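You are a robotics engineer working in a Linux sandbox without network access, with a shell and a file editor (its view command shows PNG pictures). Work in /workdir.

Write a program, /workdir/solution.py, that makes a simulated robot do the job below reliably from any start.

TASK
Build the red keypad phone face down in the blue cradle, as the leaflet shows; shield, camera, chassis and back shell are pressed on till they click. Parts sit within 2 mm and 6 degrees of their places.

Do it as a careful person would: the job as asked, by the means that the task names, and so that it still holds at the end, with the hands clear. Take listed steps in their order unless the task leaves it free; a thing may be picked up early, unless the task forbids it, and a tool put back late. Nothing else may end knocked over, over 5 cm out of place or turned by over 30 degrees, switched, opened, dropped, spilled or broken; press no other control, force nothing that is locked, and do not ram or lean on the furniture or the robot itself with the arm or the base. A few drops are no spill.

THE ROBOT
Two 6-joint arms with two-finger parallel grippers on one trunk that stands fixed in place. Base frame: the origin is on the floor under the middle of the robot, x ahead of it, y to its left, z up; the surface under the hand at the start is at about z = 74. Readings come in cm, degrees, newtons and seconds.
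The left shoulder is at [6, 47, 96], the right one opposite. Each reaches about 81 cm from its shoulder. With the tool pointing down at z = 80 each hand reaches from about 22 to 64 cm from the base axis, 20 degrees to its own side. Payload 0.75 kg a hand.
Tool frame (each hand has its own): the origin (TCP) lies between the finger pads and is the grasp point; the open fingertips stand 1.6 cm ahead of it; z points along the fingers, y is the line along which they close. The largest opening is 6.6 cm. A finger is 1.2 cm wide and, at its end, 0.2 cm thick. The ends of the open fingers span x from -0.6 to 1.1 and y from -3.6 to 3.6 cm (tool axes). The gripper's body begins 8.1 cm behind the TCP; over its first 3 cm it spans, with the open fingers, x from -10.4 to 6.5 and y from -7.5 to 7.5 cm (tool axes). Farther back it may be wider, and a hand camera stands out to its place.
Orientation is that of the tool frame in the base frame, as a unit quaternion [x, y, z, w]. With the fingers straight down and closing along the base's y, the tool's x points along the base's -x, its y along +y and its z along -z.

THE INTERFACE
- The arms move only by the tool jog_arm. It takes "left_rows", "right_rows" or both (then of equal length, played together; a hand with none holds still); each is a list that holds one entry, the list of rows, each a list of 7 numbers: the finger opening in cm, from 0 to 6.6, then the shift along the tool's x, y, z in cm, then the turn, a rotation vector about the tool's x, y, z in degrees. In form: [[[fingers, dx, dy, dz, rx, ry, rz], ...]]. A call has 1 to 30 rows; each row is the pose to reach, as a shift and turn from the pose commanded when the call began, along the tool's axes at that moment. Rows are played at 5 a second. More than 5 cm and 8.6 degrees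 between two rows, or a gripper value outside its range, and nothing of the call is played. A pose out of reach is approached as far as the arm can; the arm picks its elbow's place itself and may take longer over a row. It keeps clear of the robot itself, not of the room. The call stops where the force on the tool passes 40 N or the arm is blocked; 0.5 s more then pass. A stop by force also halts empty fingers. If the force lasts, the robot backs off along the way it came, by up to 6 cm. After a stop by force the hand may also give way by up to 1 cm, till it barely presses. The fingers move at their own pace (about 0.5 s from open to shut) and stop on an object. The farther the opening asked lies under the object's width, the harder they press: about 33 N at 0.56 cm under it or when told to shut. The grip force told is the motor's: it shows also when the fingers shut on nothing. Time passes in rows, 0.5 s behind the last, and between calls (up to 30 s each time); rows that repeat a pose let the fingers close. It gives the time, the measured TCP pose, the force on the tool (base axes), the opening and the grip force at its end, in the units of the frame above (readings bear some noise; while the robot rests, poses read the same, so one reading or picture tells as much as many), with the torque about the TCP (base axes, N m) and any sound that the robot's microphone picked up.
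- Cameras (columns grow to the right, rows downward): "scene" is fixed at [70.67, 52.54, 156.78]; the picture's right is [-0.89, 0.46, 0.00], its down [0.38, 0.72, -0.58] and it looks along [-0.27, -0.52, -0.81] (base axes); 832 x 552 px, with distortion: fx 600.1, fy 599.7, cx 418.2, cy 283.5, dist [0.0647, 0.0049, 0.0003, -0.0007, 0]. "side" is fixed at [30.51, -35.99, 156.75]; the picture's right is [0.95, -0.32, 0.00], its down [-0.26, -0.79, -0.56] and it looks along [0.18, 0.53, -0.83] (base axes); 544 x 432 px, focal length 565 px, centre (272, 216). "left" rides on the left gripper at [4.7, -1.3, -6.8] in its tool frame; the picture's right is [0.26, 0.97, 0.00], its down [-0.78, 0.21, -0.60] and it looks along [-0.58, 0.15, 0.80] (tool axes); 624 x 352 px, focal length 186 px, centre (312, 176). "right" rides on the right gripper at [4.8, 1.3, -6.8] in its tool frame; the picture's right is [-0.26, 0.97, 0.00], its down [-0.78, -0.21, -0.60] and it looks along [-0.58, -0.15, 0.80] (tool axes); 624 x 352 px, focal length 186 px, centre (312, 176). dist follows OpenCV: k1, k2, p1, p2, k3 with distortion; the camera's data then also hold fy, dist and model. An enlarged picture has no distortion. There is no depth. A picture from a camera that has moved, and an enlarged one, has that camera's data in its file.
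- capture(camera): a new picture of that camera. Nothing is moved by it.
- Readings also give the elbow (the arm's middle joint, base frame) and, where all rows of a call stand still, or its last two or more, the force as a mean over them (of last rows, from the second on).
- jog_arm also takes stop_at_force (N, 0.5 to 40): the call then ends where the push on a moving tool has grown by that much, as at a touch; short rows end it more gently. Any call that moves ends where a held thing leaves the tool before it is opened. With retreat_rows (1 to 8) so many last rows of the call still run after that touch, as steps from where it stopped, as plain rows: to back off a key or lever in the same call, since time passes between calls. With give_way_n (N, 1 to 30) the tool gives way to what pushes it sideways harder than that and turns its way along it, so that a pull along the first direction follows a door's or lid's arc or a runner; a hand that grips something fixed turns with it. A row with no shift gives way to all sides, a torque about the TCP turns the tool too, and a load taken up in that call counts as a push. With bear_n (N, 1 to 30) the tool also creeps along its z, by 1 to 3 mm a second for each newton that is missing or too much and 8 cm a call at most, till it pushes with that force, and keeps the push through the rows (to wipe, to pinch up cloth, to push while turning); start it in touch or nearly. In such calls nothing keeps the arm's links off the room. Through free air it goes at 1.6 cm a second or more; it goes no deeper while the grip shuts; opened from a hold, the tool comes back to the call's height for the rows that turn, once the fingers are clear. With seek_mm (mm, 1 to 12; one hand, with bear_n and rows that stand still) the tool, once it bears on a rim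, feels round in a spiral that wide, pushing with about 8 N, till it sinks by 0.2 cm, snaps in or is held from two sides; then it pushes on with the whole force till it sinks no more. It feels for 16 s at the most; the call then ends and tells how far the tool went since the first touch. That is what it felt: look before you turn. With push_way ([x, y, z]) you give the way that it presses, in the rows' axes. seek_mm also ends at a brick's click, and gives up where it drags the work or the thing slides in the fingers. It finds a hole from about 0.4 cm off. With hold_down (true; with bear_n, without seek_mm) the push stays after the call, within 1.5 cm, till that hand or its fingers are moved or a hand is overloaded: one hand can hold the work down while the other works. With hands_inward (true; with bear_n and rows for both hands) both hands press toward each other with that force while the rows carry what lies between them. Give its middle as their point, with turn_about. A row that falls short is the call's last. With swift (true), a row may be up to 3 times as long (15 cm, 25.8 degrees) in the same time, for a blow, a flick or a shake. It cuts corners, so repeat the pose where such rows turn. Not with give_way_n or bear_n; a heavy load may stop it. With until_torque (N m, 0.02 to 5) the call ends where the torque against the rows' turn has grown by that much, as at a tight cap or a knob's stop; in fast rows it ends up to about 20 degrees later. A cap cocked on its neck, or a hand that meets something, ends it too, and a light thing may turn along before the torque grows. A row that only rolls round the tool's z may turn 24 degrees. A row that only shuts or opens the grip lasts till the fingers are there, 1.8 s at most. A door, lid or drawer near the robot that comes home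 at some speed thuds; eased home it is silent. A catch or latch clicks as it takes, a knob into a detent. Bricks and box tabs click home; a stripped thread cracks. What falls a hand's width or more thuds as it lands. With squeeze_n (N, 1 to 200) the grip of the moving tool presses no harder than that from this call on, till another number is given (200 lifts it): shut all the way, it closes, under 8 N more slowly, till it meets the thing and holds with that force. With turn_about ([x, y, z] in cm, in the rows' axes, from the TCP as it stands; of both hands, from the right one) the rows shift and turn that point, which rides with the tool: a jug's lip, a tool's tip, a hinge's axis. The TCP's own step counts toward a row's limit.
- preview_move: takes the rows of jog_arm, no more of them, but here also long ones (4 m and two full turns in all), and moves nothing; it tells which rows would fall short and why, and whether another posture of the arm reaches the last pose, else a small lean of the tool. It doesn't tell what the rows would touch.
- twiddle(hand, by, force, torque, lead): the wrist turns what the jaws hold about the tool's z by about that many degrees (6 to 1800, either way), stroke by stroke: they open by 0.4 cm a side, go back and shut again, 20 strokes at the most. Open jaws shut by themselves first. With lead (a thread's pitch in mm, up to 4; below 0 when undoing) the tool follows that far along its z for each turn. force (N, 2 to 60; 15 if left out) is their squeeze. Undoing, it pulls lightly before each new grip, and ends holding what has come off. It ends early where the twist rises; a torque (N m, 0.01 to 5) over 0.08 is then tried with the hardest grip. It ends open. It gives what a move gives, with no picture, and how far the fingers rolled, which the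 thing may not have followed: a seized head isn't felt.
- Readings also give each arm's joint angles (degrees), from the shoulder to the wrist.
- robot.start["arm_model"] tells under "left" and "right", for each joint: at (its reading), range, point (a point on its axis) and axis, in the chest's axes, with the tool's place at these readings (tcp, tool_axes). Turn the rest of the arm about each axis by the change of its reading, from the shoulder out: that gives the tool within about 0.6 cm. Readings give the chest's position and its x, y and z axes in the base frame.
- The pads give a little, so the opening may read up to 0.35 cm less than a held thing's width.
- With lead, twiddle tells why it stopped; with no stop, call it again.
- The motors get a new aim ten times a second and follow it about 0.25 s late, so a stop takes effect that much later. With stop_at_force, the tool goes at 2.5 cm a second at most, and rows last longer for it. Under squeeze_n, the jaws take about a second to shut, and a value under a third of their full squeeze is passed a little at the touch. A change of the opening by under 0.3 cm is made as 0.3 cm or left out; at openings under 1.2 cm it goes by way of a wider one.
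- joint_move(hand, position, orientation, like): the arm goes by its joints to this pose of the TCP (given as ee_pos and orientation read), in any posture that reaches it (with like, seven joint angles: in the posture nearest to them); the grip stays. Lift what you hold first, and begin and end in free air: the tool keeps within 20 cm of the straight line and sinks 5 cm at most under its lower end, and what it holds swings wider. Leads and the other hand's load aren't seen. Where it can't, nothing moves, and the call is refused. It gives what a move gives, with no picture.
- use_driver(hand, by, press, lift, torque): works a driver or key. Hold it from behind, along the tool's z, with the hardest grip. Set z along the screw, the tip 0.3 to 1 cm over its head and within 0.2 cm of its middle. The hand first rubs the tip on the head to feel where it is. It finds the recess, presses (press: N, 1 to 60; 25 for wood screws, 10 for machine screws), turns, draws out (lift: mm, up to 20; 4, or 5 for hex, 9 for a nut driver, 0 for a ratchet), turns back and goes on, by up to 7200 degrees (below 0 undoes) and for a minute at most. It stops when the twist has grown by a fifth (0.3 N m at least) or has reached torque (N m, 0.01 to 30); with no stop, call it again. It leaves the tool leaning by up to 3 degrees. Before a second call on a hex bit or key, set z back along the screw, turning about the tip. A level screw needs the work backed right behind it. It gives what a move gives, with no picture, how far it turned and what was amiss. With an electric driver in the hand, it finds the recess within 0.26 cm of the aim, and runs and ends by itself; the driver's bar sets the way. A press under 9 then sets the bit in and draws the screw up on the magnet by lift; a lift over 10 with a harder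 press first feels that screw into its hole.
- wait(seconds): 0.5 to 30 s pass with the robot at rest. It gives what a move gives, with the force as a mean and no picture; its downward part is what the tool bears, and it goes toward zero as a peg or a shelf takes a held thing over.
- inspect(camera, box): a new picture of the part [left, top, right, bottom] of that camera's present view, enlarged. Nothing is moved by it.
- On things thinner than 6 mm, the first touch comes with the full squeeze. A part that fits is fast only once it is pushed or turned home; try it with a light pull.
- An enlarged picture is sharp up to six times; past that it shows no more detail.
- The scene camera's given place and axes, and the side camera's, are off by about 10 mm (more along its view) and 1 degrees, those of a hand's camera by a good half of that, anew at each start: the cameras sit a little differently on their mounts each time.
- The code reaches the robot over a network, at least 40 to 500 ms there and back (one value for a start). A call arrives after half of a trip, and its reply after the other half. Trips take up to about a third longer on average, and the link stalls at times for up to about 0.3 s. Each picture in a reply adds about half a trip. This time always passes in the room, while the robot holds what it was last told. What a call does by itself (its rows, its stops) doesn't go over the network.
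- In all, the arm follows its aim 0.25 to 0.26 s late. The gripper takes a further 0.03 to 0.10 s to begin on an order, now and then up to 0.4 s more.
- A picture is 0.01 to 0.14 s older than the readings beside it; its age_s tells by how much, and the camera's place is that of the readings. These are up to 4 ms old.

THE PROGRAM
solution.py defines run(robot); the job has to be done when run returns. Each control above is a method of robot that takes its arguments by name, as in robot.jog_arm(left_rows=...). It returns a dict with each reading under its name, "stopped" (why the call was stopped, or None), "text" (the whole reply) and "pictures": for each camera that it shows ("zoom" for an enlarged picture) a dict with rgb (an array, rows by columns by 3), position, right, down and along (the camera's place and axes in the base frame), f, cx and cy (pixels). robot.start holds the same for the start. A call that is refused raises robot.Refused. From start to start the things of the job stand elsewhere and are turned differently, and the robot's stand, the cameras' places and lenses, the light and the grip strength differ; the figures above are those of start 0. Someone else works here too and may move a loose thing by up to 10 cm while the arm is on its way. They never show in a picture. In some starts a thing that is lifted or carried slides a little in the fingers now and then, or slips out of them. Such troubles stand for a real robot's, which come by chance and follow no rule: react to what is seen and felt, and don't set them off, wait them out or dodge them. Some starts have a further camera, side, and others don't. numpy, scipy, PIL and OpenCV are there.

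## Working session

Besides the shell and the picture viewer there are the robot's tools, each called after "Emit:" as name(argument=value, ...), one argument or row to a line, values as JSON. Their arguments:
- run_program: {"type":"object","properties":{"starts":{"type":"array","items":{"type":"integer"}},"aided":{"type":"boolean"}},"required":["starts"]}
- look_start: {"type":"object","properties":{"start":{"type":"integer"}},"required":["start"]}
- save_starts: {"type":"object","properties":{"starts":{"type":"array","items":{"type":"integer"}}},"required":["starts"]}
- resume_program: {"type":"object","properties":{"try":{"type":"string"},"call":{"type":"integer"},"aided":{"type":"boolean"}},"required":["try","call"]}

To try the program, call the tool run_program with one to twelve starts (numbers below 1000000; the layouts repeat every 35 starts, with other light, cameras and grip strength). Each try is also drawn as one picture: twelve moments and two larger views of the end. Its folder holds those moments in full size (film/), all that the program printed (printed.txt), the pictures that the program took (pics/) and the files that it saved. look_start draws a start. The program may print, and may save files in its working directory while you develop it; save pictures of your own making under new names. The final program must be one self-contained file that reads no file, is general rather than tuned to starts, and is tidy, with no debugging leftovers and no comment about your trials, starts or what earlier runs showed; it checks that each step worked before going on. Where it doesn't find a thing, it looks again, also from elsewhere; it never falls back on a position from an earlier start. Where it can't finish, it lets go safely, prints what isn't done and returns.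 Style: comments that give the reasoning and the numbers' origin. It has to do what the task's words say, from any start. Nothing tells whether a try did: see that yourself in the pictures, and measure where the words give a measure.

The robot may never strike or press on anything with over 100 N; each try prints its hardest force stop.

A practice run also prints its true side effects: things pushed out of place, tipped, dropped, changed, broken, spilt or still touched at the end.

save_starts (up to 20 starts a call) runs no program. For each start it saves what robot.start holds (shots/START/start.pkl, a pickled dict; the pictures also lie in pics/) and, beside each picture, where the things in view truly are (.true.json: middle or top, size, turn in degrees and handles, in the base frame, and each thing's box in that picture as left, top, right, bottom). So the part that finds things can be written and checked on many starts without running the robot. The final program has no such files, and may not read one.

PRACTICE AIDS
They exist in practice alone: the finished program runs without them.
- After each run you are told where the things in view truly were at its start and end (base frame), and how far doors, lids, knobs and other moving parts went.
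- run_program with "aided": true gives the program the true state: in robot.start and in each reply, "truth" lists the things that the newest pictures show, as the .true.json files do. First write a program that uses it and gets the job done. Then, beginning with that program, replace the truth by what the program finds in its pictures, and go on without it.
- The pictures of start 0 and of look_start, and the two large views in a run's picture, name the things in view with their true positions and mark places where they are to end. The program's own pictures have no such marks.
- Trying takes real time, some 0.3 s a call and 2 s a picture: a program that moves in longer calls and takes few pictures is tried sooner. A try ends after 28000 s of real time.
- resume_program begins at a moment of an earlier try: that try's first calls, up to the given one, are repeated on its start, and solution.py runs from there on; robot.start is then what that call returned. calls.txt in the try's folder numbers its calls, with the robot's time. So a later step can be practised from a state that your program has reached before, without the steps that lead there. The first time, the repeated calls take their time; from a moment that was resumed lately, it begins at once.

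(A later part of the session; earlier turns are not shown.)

Emit:
run_program(
  starts=[19992,20693,21398,22099,22801,23502,24204,24905,25606,26307,27015,27718],
)

```text
start 19992: the program ran to its end; ended at 1254 s after 858 calls; force stops 0; side effects: none; picture: runs/054_start19992/film.png
truly, at the start (base frame, cm): front housing middle [58.0, 12.0, 75.6], turned -90.0 degrees; display module middle [45.5, 28.8, 75.3], turned -90.0 degrees; rubber keypad middle [45.5, 12.0, 75.4], turned -90.0 degrees; earpiece capsule middle [49.3, 18.4, 74.6], turned -64.0 degrees; blue microphone middle [44.9, -17.9, 74.6], turned -103.0 degrees; green main board middle [58.0, -8.0, 75.3], turned -90.0 degrees; brass buzzer motor middle [43.9, -8.3, 74.6], turned -92.0 degrees; round loudspeaker middle [57.6, 27.5, 74.7], turned -74.0 degrees; white torch lamp middle [45.5, 18.0, 75.4], turned -90.0 degrees; yellow battery middle [44.7, -22.2, 75.4], turned -95.0 degrees; processor shield middle [48.4, -14.8, 74.6], turned -99.0 degrees; camera module middle [52.0, -24.0, 74.9], turned -75.0 degrees; grey chassis middle [58.0, 21.0, 75.7], turned -90.0 degrees; red back shell middle [58.0, -17.0, 75.5], turned -90.0 degrees; stage clip middle [45.3, -36.0, 75.8], turned -90.0 degrees; microscope column middle [62.0, -34.8, 83.3], turned -90.0 degrees
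truly, at the end (base frame, cm): front housing middle [51.5, 2.0, 75.9], turned -90.0 degrees; display module middle [53.4, 2.0, 75.8], turned -90.0 degrees; rubber keypad middle [48.6, 2.0, 75.7], turned -90.0 degrees; earpiece capsule middle [56.8, 2.0, 75.8], turned -90.0 degrees; blue microphone middle [45.9, 2.1, 75.8], turned -90.0 degrees; green main board middle [51.4, 2.0, 76.2], turned -90.0 degrees; brass buzzer motor middle [43.9, -8.3, 74.6], turned -92.0 degrees; round loudspeaker middle [57.6, 27.5, 74.7], turned -74.0 degrees; white torch lamp middle [45.5, 18.0, 75.4], turned -90.0 degrees; yellow battery middle [44.7, -22.2, 75.4], turned -95.0 degrees; processor shield middle [49.6, -3.2, 75.0], turned -90.0 degrees; camera module middle [52.0, -24.0, 74.9], turned -75.0 degrees; grey chassis middle [58.0, 21.0, 75.7], turned -90.0 degrees; red back shell middle [58.0, -17.0, 75.5], turned -90.0 degrees; stage clip middle [45.3, -41.5, 75.8], turned -90.0 degrees; stage clip middle [45.3, -36.0, 75.8], turned -90.0 degrees
survey: ok
TROUBLE the shield is nowhere to be seen
calls 858 t 1254 real 1861 cpu 266 stops [] fitted 6

start 20693: the program ran to its end; ended at 2097 s after 1534 calls; force stops 0; side effects: none; picture: runs/054_start20693/film.png
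truly, at the start (base frame, cm): front housing middle [53.0, 17.0, 75.6], turned -90.0 degrees; display module middle [40.5, 33.8, 75.3], turned -90.0 degrees; rubber keypad middle [40.5, 17.0, 75.4], turned -90.0 degrees; earpiece capsule middle [42.5, 27.2, 74.6], turned -96.0 degrees; blue microphone middle [40.1, -12.6, 74.6], turned -79.0 degrees; green main board middle [53.0, -3.0, 75.3], turned -90.0 degrees; brass buzzer motor middle [44.9, -4.7, 74.6], turned -75.0 degrees; round loudspeaker middle [52.8, 33.9, 75.0], turned -92.0 degrees; white torch lamp middle [39.5, 25.5, 74.7], turned -82.0 degrees; yellow battery middle [40.5, -17.2, 75.4], turned -90.0 degrees; processor shield middle [41.5, -6.1, 75.0], turned -91.0 degrees; camera module middle [50.4, -20.3, 75.1], turned -87.0 degrees; grey chassis middle [53.0, 26.0, 75.7], turned -90.0 degrees; red back shell middle [53.0, -12.0, 75.5], turned -90.0 degrees; teal back cover middle [43.8, 60.5, 76.3], turned -90.0 degrees; stage clip middle [40.3, -31.0, 75.8], turned -90.0 degrees
truly, at the end (base frame, cm): front housing middle [46.6, 6.9, 75.7], turned 90.0 degrees; display module middle [40.5, 33.8, 75.3], turned -90.0 degrees; rubber keypad middle [40.5, 17.0, 75.4], turned -90.0 degrees; earpiece capsule middle [42.5, 27.2, 74.6], turned -96.0 degrees; blue microphone middle [40.1, -12.6, 74.6], turned -79.0 degrees; green main board middle [53.0, -3.0, 75.3], turned -90.0 degrees; brass buzzer motor middle [44.9, -4.7, 74.6], turned -75.0 degrees; round loudspeaker middle [52.8, 33.9, 75.0], turned -92.0 degrees; white torch lamp middle [39.5, 25.5, 74.7], turned -82.0 degrees; yellow battery middle [40.5, -17.2, 75.4], turned -90.0 degrees; processor shield middle [41.5, -6.1, 75.0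], turned -91.0 degrees; grey chassis middle [53.0, 26.0, 75.7], turned -90.0 degrees; red back shell middle [53.0, -12.0, 75.5], turned -90.0 degrees; stage clip middle [40.3, -36.5, 75.8], turned -90.0 degrees; stage plate middle [40.5, -45.0, 74.9], turned -90.0 degrees; stage clip middle [40.3, -31.0, 75.8], turned -90.0 degrees
survey: ok
TROUBLE the housing does not go into its place
calls 1534 t 2096 real 2860 cpu 337 stops [198, 224, 267] fitted 0

start 21398: the program ran to its end; ended at 75 s after 68 calls; force stops 0; side effects: none; picture: runs/054_start21398/film.png
truly, at the start (base frame, cm): front housing middle [58.0, 12.0, 75.6], turned -90.0 degrees; display module middle [45.5, 28.8, 75.3], turned -90.0 degrees; rubber keypad middle [45.5, 12.0, 75.4], turned -90.0 degrees; earpiece capsule middle [51.6, 27.7, 74.6], turned -88.0 degrees; blue microphone middle [44.8, -15.0, 74.6], turned -96.0 degrees; green main board middle [58.0, -8.0, 75.3], turned -90.0 degrees; brass buzzer motor middle [45.5, -8.3, 74.6], turned -65.0 degrees; round loudspeaker middle [54.9, 26.7, 74.7], turned -85.0 degrees; white torch lamp middle [44.2, 21.8, 74.7], turned -100.0 degrees; yellow battery middle [45.5, -22.2, 75.4], turned -90.0 degrees; processor shield middle [48.9, -15.1, 74.6], turned -101.0 degrees; camera module middle [58.3, -25.1, 74.9], turned -83.0 degrees; grey chassis middle [58.0, 21.0, 75.7], turned -90.0 degrees; red back shell middle [58.0, -17.0, 75.5], turned -90.0 degrees; stage clip middle [45.3, -36.0, 75.8], turned -90.0 degrees; microscope column middle [62.0, -34.8, 83.3], turned -90.0 degrees
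truly, at the end (base frame, cm): front housing middle [58.0, 12.0, 75.6], turned -90.0 degrees; display module middle [45.5, 28.8, 75.3], turned -90.0 degrees; rubber keypad middle [45.5, 12.0, 75.4], turned -90.0 degrees; earpiece capsule middle [51.6, 27.7, 74.6], turned -88.0 degrees; blue microphone middle [44.8, -15.0, 74.6], turned -96.0 degrees; green main board middle [58.0, -8.0, 75.3], turned -90.0 degrees; brass buzzer motor middle [45.5, -8.3, 74.6], turned -65.0 degrees; round loudspeaker middle [54.9, 26.7, 74.7], turned -85.0 degrees; white torch lamp middle [44.2, 21.8, 74.7], turned -100.0 degrees; yellow battery middle [45.5, -22.2, 75.4], turned -90.0 degrees; processor shield middle [48.9, -15.1, 74.6], turned -101.0 degrees; camera module middle [58.3, -25.1, 74.9], turned -83.0 degrees; grey chassis middle [58.0, 21.0, 75.7], turned -90.0 degrees; red back shell middle [58.0, -17.0, 75.5], turned -90.0 degrees; stage clip middle [45.3, -41.5, 75.8], turned -90.0 degrees; stage clip middle [45.3, -36.0, 75.8], turned -90.0 degrees
TROUBLE the right camera does not find the cradle
calls 68 t 75 real 102 cpu 2 stops [] fitted 0

start 22099: the program ran to its end; ended at 4465 s after 2967 calls; force stops 0; side effects: none; picture: runs/054_start22099/film.png
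truly, at the start (base frame, cm): front housing middle [53.0, 12.0, 75.6], turned -90.0 degrees; display module middle [40.5, 28.8, 75.3], turned -90.0 degrees; rubber keypad middle [40.5, 12.0, 75.4], turned -90.0 degrees; earpiece capsule middle [44.2, 16.8, 74.6], turned -93.0 degrees; blue microphone middle [39.6, -17.5, 74.6], turned -80.0 degrees; green main board middle [53.0, -8.0, 75.3], turned -90.0 degrees; brass buzzer motor middle [43.3, -10.0, 74.6], turned -88.0 degrees; round loudspeaker middle [43.5, 22.9, 74.7], turned -94.0 degrees; white torch lamp middle [40.6, 17.2, 75.0], turned -105.0 degrees; yellow battery middle [40.5, -22.2, 75.4], turned -90.0 degrees; processor shield middle [39.5, -11.4, 75.0], turned -89.0 degrees; camera module middle [44.4, -18.0, 74.9], turned -68.0 degrees; grey chassis middle [53.0, 21.0, 75.7], turned -90.0 degrees; red back shell middle [53.0, -17.0, 75.5], turned -90.0 degrees; stage clip middle [40.3, -36.0, 75.8], turned -90.0 degrees; microscope column middle [57.0, -34.8, 83.3], turned -90.0 degrees
truly, at the end (base frame, cm): front housing middle [46.5, 2.0, 75.9], turned -90.0 degrees; display module middle [48.5, 2.0, 75.8], turned -90.0 degrees; rubber keypad middle [43.6, 2.0, 75.7], turned -90.0 degrees; green main board middle [46.5, 2.0, 76.2], turned -90.0 degrees; round loudspeaker middle [42.3, 2.0, 77.0], turned 8.0 degrees; yellow battery middle [47.0, 2.1, 77.0], turned -90.0 degrees; processor shield middle [43.7, 2.0, 76.3], turned -90.0 degrees; camera module middle [51.3, 2.0, 76.6], turned -89.0 degrees; grey chassis middle [46.5, 2.0, 76.3], turned -90.0 degrees; red back shell middle [53.7, -12.3, 75.5], turned 173.0 degrees; stage clip middle [40.3, -41.5, 75.8], turned -90.0 degrees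; stage clip middle [40.3, -36.0, 75.8], turned -90.0 degrees; stage plate middle [40.5, -50.0, 74.9], turned -90.0 degrees; height spacer middle [49.2, -52.2, 76.5], turned -90.0 degrees; microscope column middle [57.0, -34.8, 83.3], turned -90.0 degrees; focus arm middle [54.0, -43.6, 76.6], turned -90.0 degrees
survey: ok
TROUBLE the shell does not go into its place
calls 2967 t 4465 real 6505 cpu 619 stops [548, 571] fitted 13

start 22801: the program ran to its end; ended at 1354 s after 1152 calls; force stops 0; side effects: none; picture: runs/054_start22801/film.png
truly, at the start (base frame, cm): front housing middle [53.0, 22.0, 75.6], turned -90.0 degrees; display module middle [40.5, 39.0, 75.3], turned -87.0 degrees; rubber keypad middle [40.7, 21.7, 75.4], turned -94.0 degrees; earpiece capsule middle [39.4, 32.2, 74.8], turned -87.0 degrees; blue microphone middle [39.0, -5.8, 74.6], turned -80.0 degrees; green main board middle [53.0, 2.0, 75.3], turned -90.0 degrees; brass buzzer motor middle [40.1, 4.4, 75.0], turned -69.0 degrees; round loudspeaker middle [54.8, 38.1, 74.7], turned -91.0 degrees; white torch lamp middle [44.4, 29.7, 74.7], turned -92.0 degrees; yellow battery middle [41.7, -11.9, 75.4], turned -89.0 degrees; processor shield middle [41.7, -1.5, 75.0], turned -92.0 degrees; camera module middle [56.0, -12.5, 74.9], turned -97.0 degrees; grey chassis middle [53.0, 31.0, 75.7], turned -90.0 degrees; red back shell middle [53.0, -7.0, 75.5], turned -90.0 degrees; stage clip middle [40.3, -26.0, 75.8], turned -90.0 degrees; teal back cover middle [43.8, 65.5, 76.3], turned -90.0 degrees
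truly, at the end (base frame, cm): front housing middle [46.5, 12.0, 75.9], turned -90.0 degrees; display module middle [48.5, 12.0, 75.8], turned -90.0 degrees; rubber keypad middle [43.6, 12.0, 75.7], turned -90.0 degrees; earpiece capsule middle [51.8, 12.0, 75.8], turned -90.0 degrees; green main board middle [46.5, 12.0, 76.2], turned -90.0 degrees; round loudspeaker middle [42.2, 12.1, 77.0], turned -111.0 degrees; yellow battery middle [46.9, 12.0, 77.0], turned -91.0 degrees; processor shield middle [43.7, 12.0, 76.3], turned -90.0 degrees; grey chassis middle [46.5, 12.0, 76.3], turned -90.0 degrees; red back shell middle [46.5, 12.0, 77.1], turned -90.0 degrees; stage plate middle [40.5, -40.0, 74.9], turned -90.0 degrees; stage clip middle [40.3, -31.5, 75.8], turned -90.0 degrees; stage clip middle [40.3, -26.0, 75.8], turned -90.0 degrees; height spacer middle [49.2, -42.2, 76.5], turned -90.0 degrees; microscope base middle [48.5, -56.0, 76.5], turned -90.0 degrees; teal back cover middle [43.8, 65.5, 76.3], turned -90.0 degrees
survey: ok
calls 1152 t 1354 real 2008 cpu 171 stops [] fitted 14

start 23502: the program ran to its end; ended at 1772 s after 1315 calls; force stops 0; side effects: none; picture: runs/054_start23502/film.png
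truly, at the start (base frame, cm): front housing middle [58.0, 12.0, 75.6], turned -90.0 degrees; display module middle [45.5, 28.8, 75.3], turned -90.0 degrees; rubber keypad middle [45.5, 12.0, 75.4], turned -90.0 degrees; earpiece capsule middle [48.0, 22.6, 74.6], turned -97.0 degrees; blue microphone middle [46.9, -14.6, 74.6], turned -75.0 degrees; green main board middle [58.0, -8.0, 75.3], turned -90.0 degrees; brass buzzer motor middle [44.0, -6.5, 74.6], turned -87.0 degrees; round loudspeaker middle [59.6, 28.4, 74.7], turned -105.0 degrees; white torch lamp middle [47.7, 17.5, 74.7], turned -79.0 degrees; yellow battery middle [45.5, -22.2, 75.4], turned -90.0 degrees; processor shield middle [49.2, -9.5, 74.6], turned -71.0 degrees; camera module middle [60.3, -23.8, 74.9], turned -117.0 degrees; grey chassis middle [58.0, 21.0, 75.7], turned -90.0 degrees; red back shell middle [58.0, -17.0, 75.5], turned -90.0 degrees; stage clip middle [45.3, -36.0, 75.8], turned -90.0 degrees; microscope column middle [62.0, -34.8, 83.3], turned -90.0 degrees
truly, at the end (base frame, cm): front housing middle [51.5, 2.0, 75.9], turned -90.0 degrees; display module middle [53.5, 2.0, 75.8], turned -90.0 degrees; rubber keypad middle [48.6, 2.0, 75.7], turned -90.0 degrees; earpiece capsule middle [56.7, 2.0, 75.8], turned -90.0 degrees; green main board middle [51.4, 2.0, 76.2], turned -90.0 degrees; round loudspeaker middle [47.2, 2.0, 77.0], turned -125.0 degrees; white torch lamp middle [56.1, 3.6, 77.0], turned 0.0 degrees; yellow battery middle [51.9, 1.9, 77.0], turned -90.0 degrees; processor shield middle [48.6, 2.0, 76.3], turned -90.0 degrees; camera module middle [56.2, 2.0, 76.6], turned -88.0 degrees; grey chassis middle [51.5, 2.0, 76.3], turned -90.0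 degrees; red back shell middle [51.5, 2.0, 77.1], turned -89.0 degrees; stage clip middle [45.3, -41.5, 75.8], turned -90.0 degrees; stage clip middle [45.3, -36.0, 75.8], turned -90.0 degrees; stage plate middle [45.5, -50.0, 74.9], turned -90.0 degrees; teal back cover middle [48.8, 55.5, 76.3], turned -90.0 degrees
survey: ok
calls 1315 t 1772 real 2404 cpu 187 stops [] fitted 14

start 24204: the program ran to its end; ended at 1384 s after 1162 calls; force stops 0; side effects: none; picture: runs/054_start24204/film.png
truly, at the start (base frame, cm): front housing middle [58.0, 17.0, 75.6], turned -90.0 degrees; display module middle [45.5, 33.8, 75.3], turned -90.0 degrees; rubber keypad middle [45.5, 17.0, 75.4], turned -90.0 degrees; earpiece capsule middle [49.0, 28.1, 74.6], turned -85.0 degrees; blue microphone middle [50.1, -6.9, 74.6], turned -84.0 degrees; green main board middle [58.0, -3.0, 75.3], turned -90.0 degrees; brass buzzer motor middle [48.2, -1.2, 74.6], turned -66.0 degrees; round loudspeaker middle [60.5, 33.1, 74.7], turned -74.0 degrees; white torch lamp middle [46.7, 24.2, 74.7], turned -107.0 degrees; yellow battery middle [44.7, -17.3, 75.4], turned -94.0 degrees; processor shield middle [46.5, -7.3, 74.9], turned -127.0 degrees; camera module middle [48.4, -12.5, 74.9], turned -106.0 degrees; grey chassis middle [58.0, 26.0, 75.7], turned -90.0 degrees; red back shell middle [58.0, -12.0, 75.5], turned -90.0 degrees; teal back cover middle [48.8, 60.5, 76.3], turned -90.0 degrees; smartphone frame middle [48.8, 60.5, 76.0], turned -90.0 degrees
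truly, at the end (base frame, cm): front housing middle [51.5, 7.0, 75.9], turned -90.0 degrees; display module middle [53.4, 7.0, 75.8], turned -90.0 degrees; rubber keypad middle [48.6, 7.0, 75.7], turned -90.0 degrees; earpiece capsule middle [56.7, 7.0, 75.8], turned -91.0 degrees; green main board middle [51.5, 7.0, 76.2], turned -90.0 degrees; round loudspeaker middle [47.1, 7.0, 77.0], turned 85.0 degrees; white torch lamp middle [56.1, 8.6, 77.0], turned -6.0 degrees; yellow battery middle [51.9, 7.1, 77.0], turned -90.0 degrees; processor shield middle [48.7, 7.0, 76.3], turned -90.0 degrees; camera module middle [56.3, 7.0, 76.6], turned -90.0 degrees; grey chassis middle [51.5, 7.0, 76.3], turned -90.0 degrees; red back shell middle [51.5, 7.0, 77.1], turned -90.0 degrees; stage clip middle [45.3, -36.5, 75.8], turned -90.0 degrees; stage plate middle [45.5, -45.0, 74.9], turned -90.0 degrees; stage clip middle [45.3, -31.0, 75.8], turned -90.0 degrees; height spacer middle [54.2, -47.2, 76.5], turned -90.0 degrees
survey: ok
calls 1162 t 1384 real 2047 cpu 174 stops [] fitted 14

start 24905: the program ran to its end; ended at 1550 s after 964 calls; force stops 0; side effects: none; picture: runs/054_start24905/film.png
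truly, at the start (base frame, cm): front housing middle [58.0, 7.0, 75.6], turned -90.0 degrees; display module middle [45.5, 23.8, 75.3], turned -90.0 degrees; rubber keypad middle [45.5, 7.0, 75.4], turned -90.0 degrees; earpiece capsule middle [46.6, 17.5, 74.6], turned -84.0 degrees; blue microphone middle [46.4, -21.4, 74.7], turned -90.0 degrees; green main board middle [58.0, -13.0, 75.3], turned -90.0 degrees; brass buzzer motor middle [44.5, -12.3, 74.6], turned -112.0 degrees; round loudspeaker middle [58.5, 22.8, 74.7], turned -70.0 degrees; white torch lamp middle [46.6, 14.2, 74.7], turned -103.0 degrees; yellow battery middle [47.2, -27.0, 75.4], turned -90.0 degrees; processor shield middle [45.0, -16.7, 75.1], turned -88.0 degrees; camera module middle [48.8, -19.9, 74.9], turned -80.0 degrees; grey chassis middle [58.0, 16.0, 75.7], turned -90.0 degrees; red back shell middle [58.0, -22.0, 75.5], turned -90.0 degrees; stage clip middle [45.3, -41.0, 75.8], turned -90.0 degrees; microscope column middle [62.0, -39.8, 83.3], turned -90.0 degrees
truly, at the end (base frame, cm): front housing middle [51.5, -3.0, 75.9], turned -90.0 degrees; display module middle [53.5, -3.0, 75.8], turned -90.0 degrees; rubber keypad middle [48.6, -3.1, 75.7], turned -90.0 degrees; earpiece capsule middle [56.9, -3.0, 75.8], turned -90.0 degrees; green main board middle [51.5, -3.1, 76.2], turned -90.0 degrees; brass buzzer motor middle [44.5, -12.3, 74.6], turned -112.0 degrees; round loudspeaker middle [58.5, 22.8, 74.7], turned -70.0 degrees; white torch lamp middle [46.6, 14.2, 74.7], turned -103.0 degrees; yellow battery middle [47.2, -27.0, 75.4], turned -90.0 degrees; processor shield middle [48.7, -3.1, 76.3], turned -90.0 degrees; camera module middle [47.5,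 -20.4, 75.0], turned -104.0 degrees; grey chassis middle [58.0, 16.0, 75.7], turned -90.0 degrees; red back shell middle [58.0, -22.0, 75.5], turned -90.0 degrees; stage clip middle [45.3, -41.0, 75.8], turned -90.0 degrees; stage clip middle [45.3, -46.5, 75.8], turned -90.0 degrees; teal back cover middle [48.8, 50.5, 76.3], turned -90.0 degrees
survey: ok
TROUBLE the camera is nowhere to be seen
calls 964 t 1550 real 2076 cpu 242 stops [] fitted 7

start 25606: the program ran to its end; ended at 2266 s after 1399 calls; force stops 0; side effects: none; picture: runs/054_start25606/film.png
truly, at the start (base frame, cm): front housing middle [58.0, 22.0, 75.6], turned -90.0 degrees; display module middle [45.5, 38.8, 75.3], turned -90.0 degrees; rubber keypad middle [45.5, 22.0, 75.4], turned -90.0 degrees; earpiece capsule middle [49.1, 29.1, 74.6], turned -88.0 degrees; blue microphone middle [44.4, -5.9, 74.6], turned -88.0 degrees; green main board middle [57.8, 2.0, 75.3], turned -90.0 degrees; brass buzzer motor middle [48.1, 5.0, 74.6], turned -88.0 degrees; round loudspeaker middle [52.0, 37.9, 74.7], turned -100.0 degrees; white torch lamp middle [45.5, 28.0, 75.4], turned -90.0 degrees; yellow battery middle [45.5, -12.2, 75.4], turned -90.0 degrees; processor shield middle [46.8, -0.6, 75.0], turned -74.0 degrees; camera module middle [52.9, -14.1, 75.0], turned -106.0 degrees; grey chassis middle [58.0, 31.0, 75.7], turned -90.0 degrees; red back shell middle [57.8, -6.8, 75.5], turned -92.0 degrees; stage clip middle [45.3, -26.0, 75.8], turned -90.0 degrees; keypad phone leaflet middle [80.2, 21.0, 87.3], turned -92.0 degrees
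truly, at the end (base frame, cm): front housing middle [51.5, 11.9, 75.9], turned -90.0 degrees; display module middle [53.6, 11.9, 75.8], turned -90.0 degrees; rubber keypad middle [48.7, 11.9, 75.7], turned -90.0 degrees; earpiece capsule middle [56.8, 11.9, 75.8], turned -90.0 degrees; green main board middle [51.5, 11.9, 76.2], turned -90.0 degrees; round loudspeaker middle [47.3, 11.9, 77.0], turned -44.0 degrees; white torch lamp middle [56.3, 13.5, 77.0], turned 13.0 degrees; yellow battery middle [52.0, 11.9, 77.0], turned -90.0 degrees; processor shield middle [48.7, 11.9, 76.3], turned -91.0 degrees; grey chassis middle [51.5, 11.9, 76.3], turned -90.0 degrees; red back shell middle [51.5, 11.9, 77.1], turned -90.0 degrees; stage plate middle [45.5, -40.0, 74.9], turned -90.0 degrees; stage clip middle [45.3, -31.5, 75.8], turned -90.0 degrees; height spacer middle [54.2, -42.2, 76.5], turned -90.0 degrees; microscope base middle [53.5, -56.0, 76.5], turned -90.0 degrees; teal back cover middle [48.8, 65.5, 76.3], turned -90.0 degrees
survey: ok
calls 1399 t 2266 real 2919 cpu 268 stops [] fitted 14

start 26307: the program ran to its end; ended at 1453 s after 1161 calls; force stops 0; side effects: none; picture: runs/054_start26307/film.png
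truly, at the start (base frame, cm): front housing middle [58.0, 12.0, 75.6], turned -90.0 degrees; display module middle [45.5, 28.8, 75.3], turned -90.0 degrees; rubber keypad middle [45.5, 12.0, 75.4], turned -90.0 degrees; earpiece capsule middle [58.0, 27.1, 74.6], turned -88.0 degrees; blue microphone middle [43.8, -15.2, 74.6], turned -94.0 degrees; green main board middle [58.0, -8.0, 75.3], turned -90.0 degrees; brass buzzer motor middle [49.8, -6.7, 74.6], turned -88.0 degrees; round loudspeaker middle [61.9, 28.3, 74.7], turned -101.0 degrees; white torch lamp middle [44.3, 19.7, 74.7], turned -101.0 degrees; yellow battery middle [45.5, -22.2, 75.4], turned -90.0 degrees; processor shield middle [46.9, -11.7, 74.9], turned -91.0 degrees; camera module middle [55.0, -23.1, 74.9], turned -107.0 degrees; grey chassis middle [58.0, 21.0, 75.7], turned -90.0 degrees; red back shell middle [58.0, -17.0, 75.5], turned -90.0 degrees; stage clip middle [45.3, -36.0, 75.8], turned -90.0 degrees; stage clip middle [45.3, -41.5, 75.8], turned -90.0 degrees
truly, at the end (base frame, cm): front housing middle [51.5, 2.0, 75.9], turned -90.0 degrees; display module middle [53.5, 2.0, 75.8], turned -90.0 degrees; rubber keypad middle [48.7, 2.0, 75.7], turned -90.0 degrees; earpiece capsule middle [56.9, 2.0, 75.8], turned -90.0 degrees; blue microphone middle [45.9, 2.1, 75.8], turned -90.0 degrees; green main board middle [51.6, 2.0, 76.2], turned -90.0 degrees; brass buzzer motor middle [46.9, 0.7, 76.3], turned -111.0 degrees; round loudspeaker middle [47.2, 2.0, 77.0], turned 98.0 degrees; yellow battery middle [51.9, 2.0, 77.0], turned -90.0 degrees; processor shield middle [48.8, 2.0, 76.3], turned -90.0 degrees; camera module middle [56.4, 2.0, 76.6], turned -90.0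 degrees; grey chassis middle [51.5, 2.0, 76.3], turned -90.0 degrees; red back shell middle [51.5, 2.0, 77.1], turned -90.0 degrees; stage clip middle [45.3, -41.5, 75.8], turned -90.0 degrees; stage clip middle [45.3, -36.0, 75.8], turned -90.0 degrees; stage plate middle [45.5, -50.0, 74.9], turned -90.0 degrees
survey: ok
calls 1161 t 1453 real 2053 cpu 151 stops [] fitted 14

start 27015: the program ran to its end; ended at 1463 s after 960 calls; force stops 0; side effects: none; picture: runs/054_start27015/film.png
truly, at the start (base frame, cm): front housing middle [58.0, 7.0, 75.6], turned -90.0 degrees; display module middle [45.5, 23.8, 75.3], turned -90.0 degrees; rubber keypad middle [45.5, 7.0, 75.4], turned -90.0 degrees; earpiece capsule middle [49.3, 17.9, 74.6], turned -105.0 degrees; blue microphone middle [44.4, -19.8, 74.6], turned -96.0 degrees; green main board middle [57.8, -12.9, 75.3], turned -95.0 degrees; brass buzzer motor middle [44.2, -10.3, 74.6], turned -75.0 degrees; round loudspeaker middle [53.7, 23.3, 74.7], turned -85.0 degrees; white torch lamp middle [49.3, 14.2, 74.7], turned -83.0 degrees; yellow battery middle [45.9, -27.6, 75.4], turned -93.0 degrees; processor shield middle [44.6, -16.0, 75.1], turned -98.0 degrees; camera module middle [57.3, -28.0, 74.9], turned -85.0 degrees; grey chassis middle [58.0, 16.0, 75.7], turned -90.0 degrees; red back shell middle [58.0, -22.0, 75.5], turned -90.0 degrees; stage clip middle [45.3, -41.0, 75.8], turned -90.0 degrees; microscope column middle [62.0, -39.8, 83.3], turned -90.0 degrees
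truly, at the end (base frame, cm): front housing middle [51.5, -3.0, 75.9], turned -90.0 degrees; display module middle [53.4, -3.0, 75.8], turned -91.0 degrees; rubber keypad middle [48.6, -3.0, 75.7], turned -90.0 degrees; earpiece capsule middle [56.8, -3.0, 75.8], turned -90.0 degrees; green main board middle [51.5, -3.0, 76.2], turned -90.0 degrees; brass buzzer motor middle [44.2, -10.3, 74.6], turned -75.0 degrees; round loudspeaker middle [53.7, 23.3, 74.7], turned -85.0 degrees; white torch lamp middle [49.3, 14.2, 74.7], turned -83.0 degrees; yellow battery middle [45.9, -27.6, 75.4], turned -93.0 degrees; processor shield middle [49.9, -21.8, 74.6], turned -114.0 degrees; camera module middle [57.3, -28.0, 74.9], turned -85.0 degrees; grey chassis middle [58.0, 16.0, 75.7], turned -90.0 degrees; red back shell middle [58.0, -22.0, 75.5], turned -90.0 degrees; stage clip middle [45.3, -41.0, 75.8], turned -90.0 degrees; stage clip middle [45.3, -46.5, 75.8], turned -90.0 degrees; teal back cover middle [48.8, 50.5, 76.3], turned -90.0 degrees
survey: ['shield True d[-0.12 -0.06 -0.17] yaw-1 tilt19/19']
TROUBLE the shield is nowhere to be seen
calls 960 t 1463 real 2029 cpu 245 stops [] fitted 6

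start 27718: the program ran to its end; ended at 1108 s after 630 calls; force stops 0; side effects: none; picture: runs/054_start27718/film.png
truly, at the start (base frame, cm): front housing middle [58.0, 12.0, 75.6], turned -90.0 degrees; display module middle [45.5, 28.8, 75.3], turned -90.0 degrees; rubber keypad middle [45.5, 12.0, 75.4], turned -90.0 degrees; earpiece capsule middle [47.9, 21.5, 74.6], turned -100.0 degrees; blue microphone middle [44.7, -17.4, 74.6], turned -119.0 degrees; green main board middle [58.0, -8.0, 75.3], turned -90.0 degrees; brass buzzer motor middle [47.8, -5.9, 74.6], turned -80.0 degrees; round loudspeaker middle [51.5, 27.2, 74.7], turned -89.0 degrees; white torch lamp middle [44.7, 17.0, 74.7], turned -91.0 degrees; yellow battery middle [45.2, -22.0, 75.4], turned -90.0 degrees; processor shield middle [46.4, -11.4, 75.1], turned -82.0 degrees; camera module middle [56.5, -22.9, 74.9], turned -64.0 degrees; grey chassis middle [58.0, 21.0, 75.7], turned -90.0 degrees; red back shell middle [57.7, -17.0, 75.5], turned -92.0 degrees; stage clip middle [45.3, -36.0, 75.8], turned -90.0 degrees; microscope column middle [62.0, -34.8, 83.3], turned -90.0 degrees
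truly, at the end (base frame, cm): front housing middle [51.5, 2.0, 75.9], turned -90.0 degrees; display module middle [53.5, 2.0, 75.8], turned -90.0 degrees; rubber keypad middle [48.0, 9.4, 75.0], turned 99.0 degrees; earpiece capsule middle [47.9, 21.5, 74.6], turned -100.0 degrees; blue microphone middle [44.7, -17.4, 74.6], turned -119.0 degrees; green main board middle [58.0, -8.0, 75.3], turned -90.0 degrees; brass buzzer motor middle [47.8, -5.9, 74.6], turned -80.0 degrees; round loudspeaker middle [51.5, 27.2, 74.7], turned -89.0 degrees; white torch lamp middle [44.7, 17.0, 74.7], turned -91.0 degrees; yellow battery middle [45.2, -22.0, 75.4], turned -90.0 degrees; processor shield middle [46.4, -11.4, 75.1], turned -82.0 degrees; camera module middle [56.5, -22.9, 74.9], turned -64.0 degrees; grey chassis middle [58.0, 21.0, 75.7], turned -90.0 degrees; red back shell middle [57.7, -17.0, 75.5], turned -92.0 degrees; stage clip middle [45.3, -41.5, 75.8], turned -90.0 degrees; stage clip middle [45.3, -36.0, 75.8], turned -90.0 degrees
survey: ok
TROUBLE the keypad is nowhere to be seen
calls 630 t 1108 real 1653 cpu 317 stops [] fitted 2
```

```bash
cd /workdir && cat runs/054_start21398/log.txt | cut -c1-200 | tail -40 && ls runs/054_start21398 runs/054_start21398/look
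```

```text
[4 8]    edge want [ 0.    0.   -0.04] miss [0.   0.15 0.08] F [1.7, 1.1, 0.5]
[5 10]   grip 1.5 gap 1.49 force 0.0 moved [-0.02  0.13  0.  ]
[8 12]    edge want [ 0.    0.   -0.04] miss [-0.04  0.    0.02] F [0.6, 1.8, 1.3]
[9 13]   grip 4.0 gap 3.98 force 0.0 moved [-0.06 -0.01 -0.06]
[12 16]    edge want [ 0.    0.   -0.04] miss [-0.03  0.02  0.04] F [-0.4, -1.9, -0.8]
[13 17]   grip 6.6 gap 6.6 force 0.1 moved [-0.06  0.02  0.01]
[15 17]  mount False [ 0.04  0.1  -0.02  0.07  0.06 -0.06]
[17 21]    edge want [ 0.    0.   -0.04] miss [-0.11 -0.04 -0.02] F [-0.2, 1.1, -2.4]
[18 22]   grip 1.5 gap 1.46 force 0.1 moved [-0.08 -0.03  0.01]
[21 25]    edge want [ 0.    0.   -0.04] miss [0.01 0.05 0.14] F [1.7, 1.8, -0.8]
[22 26]   grip 4.0 gap 3.96 force 0.1 moved [-0.    0.04  0.12]
[25 29]    edge want [ 0.    0.   -0.04] miss [-0.04 -0.02 -0.  ] F [1.5, 2.1, -0.7]
[26 30]   grip 6.6 gap 6.58 force 0.1 moved [-0.03 -0.03 -0.01]
[28 30]  mount False [ 0.03  0.07 -0.01 -0.04  0.03 -0.08]
[30 34]    edge want [ 0.    0.   -0.04] miss [-0.03  0.04  0.06] F [-1.0, 0.0, 0.9]
[31 36]   grip 1.5 gap 1.51 force 0.0 moved [-0.04  0.04 -0.02]
[34 38]    edge want [ 0.    0.   -0.04] miss [-0.03  0.04  0.02] F [0.3, -2.1, 0.5]
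[35 40]   grip 4.0 gap 4.03 force 0.0 moved [-0.06  0.06 -0.04]
[38 42]    edge want [ 0.    0.   -0.04] miss [-0.11  0.07  0.  ] F [0.7, 0.4, 1.5]
[39 44]   grip 6.6 gap 6.6 force 0.1 moved [-0.13  0.07 -0.08]
[41 44]  mount False [ 0.04  0.06  0.01  0.04  0.09 -0.07]
[43 47]    edge want [ 0.    0.   -0.04] miss [-0.   -0.01  0.2 ] F [-1.1, -1.8, -2.0]
[44 49]   grip 1.5 gap 1.49 force 0.0 moved [0.01 0.   0.22]
[47 52]    edge want [ 0.    0.   -0.04] miss [0.01 0.08 0.1 ] F [3.1, 5.4, 1.2]
[48 53]   grip 4.0 gap 3.98 force 0.1 moved [-0.    0.06  0.06]
[51 56]    edge want [ 0.    0.   -0.04] miss [-0.01 -0.01  0.08] F [0.6, 0.6, -0.8]
[52 57]   grip 6.6 gap 6.6 force 0.1 moved [ 0.01 -0.03  0.06]
[54 57]  mount False [ 0.04  0.07  0.02 -0.11  0.01 -0.03]
[56 62]    edge want [ 0.    0.   -0.04] miss [-0.15  0.11  0.03] F [1.2, 1.8, -0.4]
[57 63]   grip 1.5 gap 1.46 force 0.1 moved [-0.15  0.11  0.01]
[60 66]    edge want [ 0.    0.   -0.04] miss [-0.05  0.    0.03] F [0.9, 0.9, -1.7]
[61 67]   grip 4.0 gap 3.96 force 0.1 moved [-0.04  0.02 -0.  ]
[64 70]    edge want [ 0.    0.   -0.04] miss [-0.09  0.03  0.06] F [0.1, 0.6, -2.3]
[65 71]   grip 6.6 gap 6.58 force 0.1 moved [-0.05  0.01  0.07]
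[67 71]  mount False [ 0.02  0.11 -0.03 -0.02  0.13 -0.08]
[67 71] TROUBLE the right camera does not find the cradle
runs/054_start21398:
calls.txt
film
film.png
log.txt
look
moves.pkl
pics
printed.txt
solution.py
start.pkl
state_68.pkl

runs/054_start21398/look:
```

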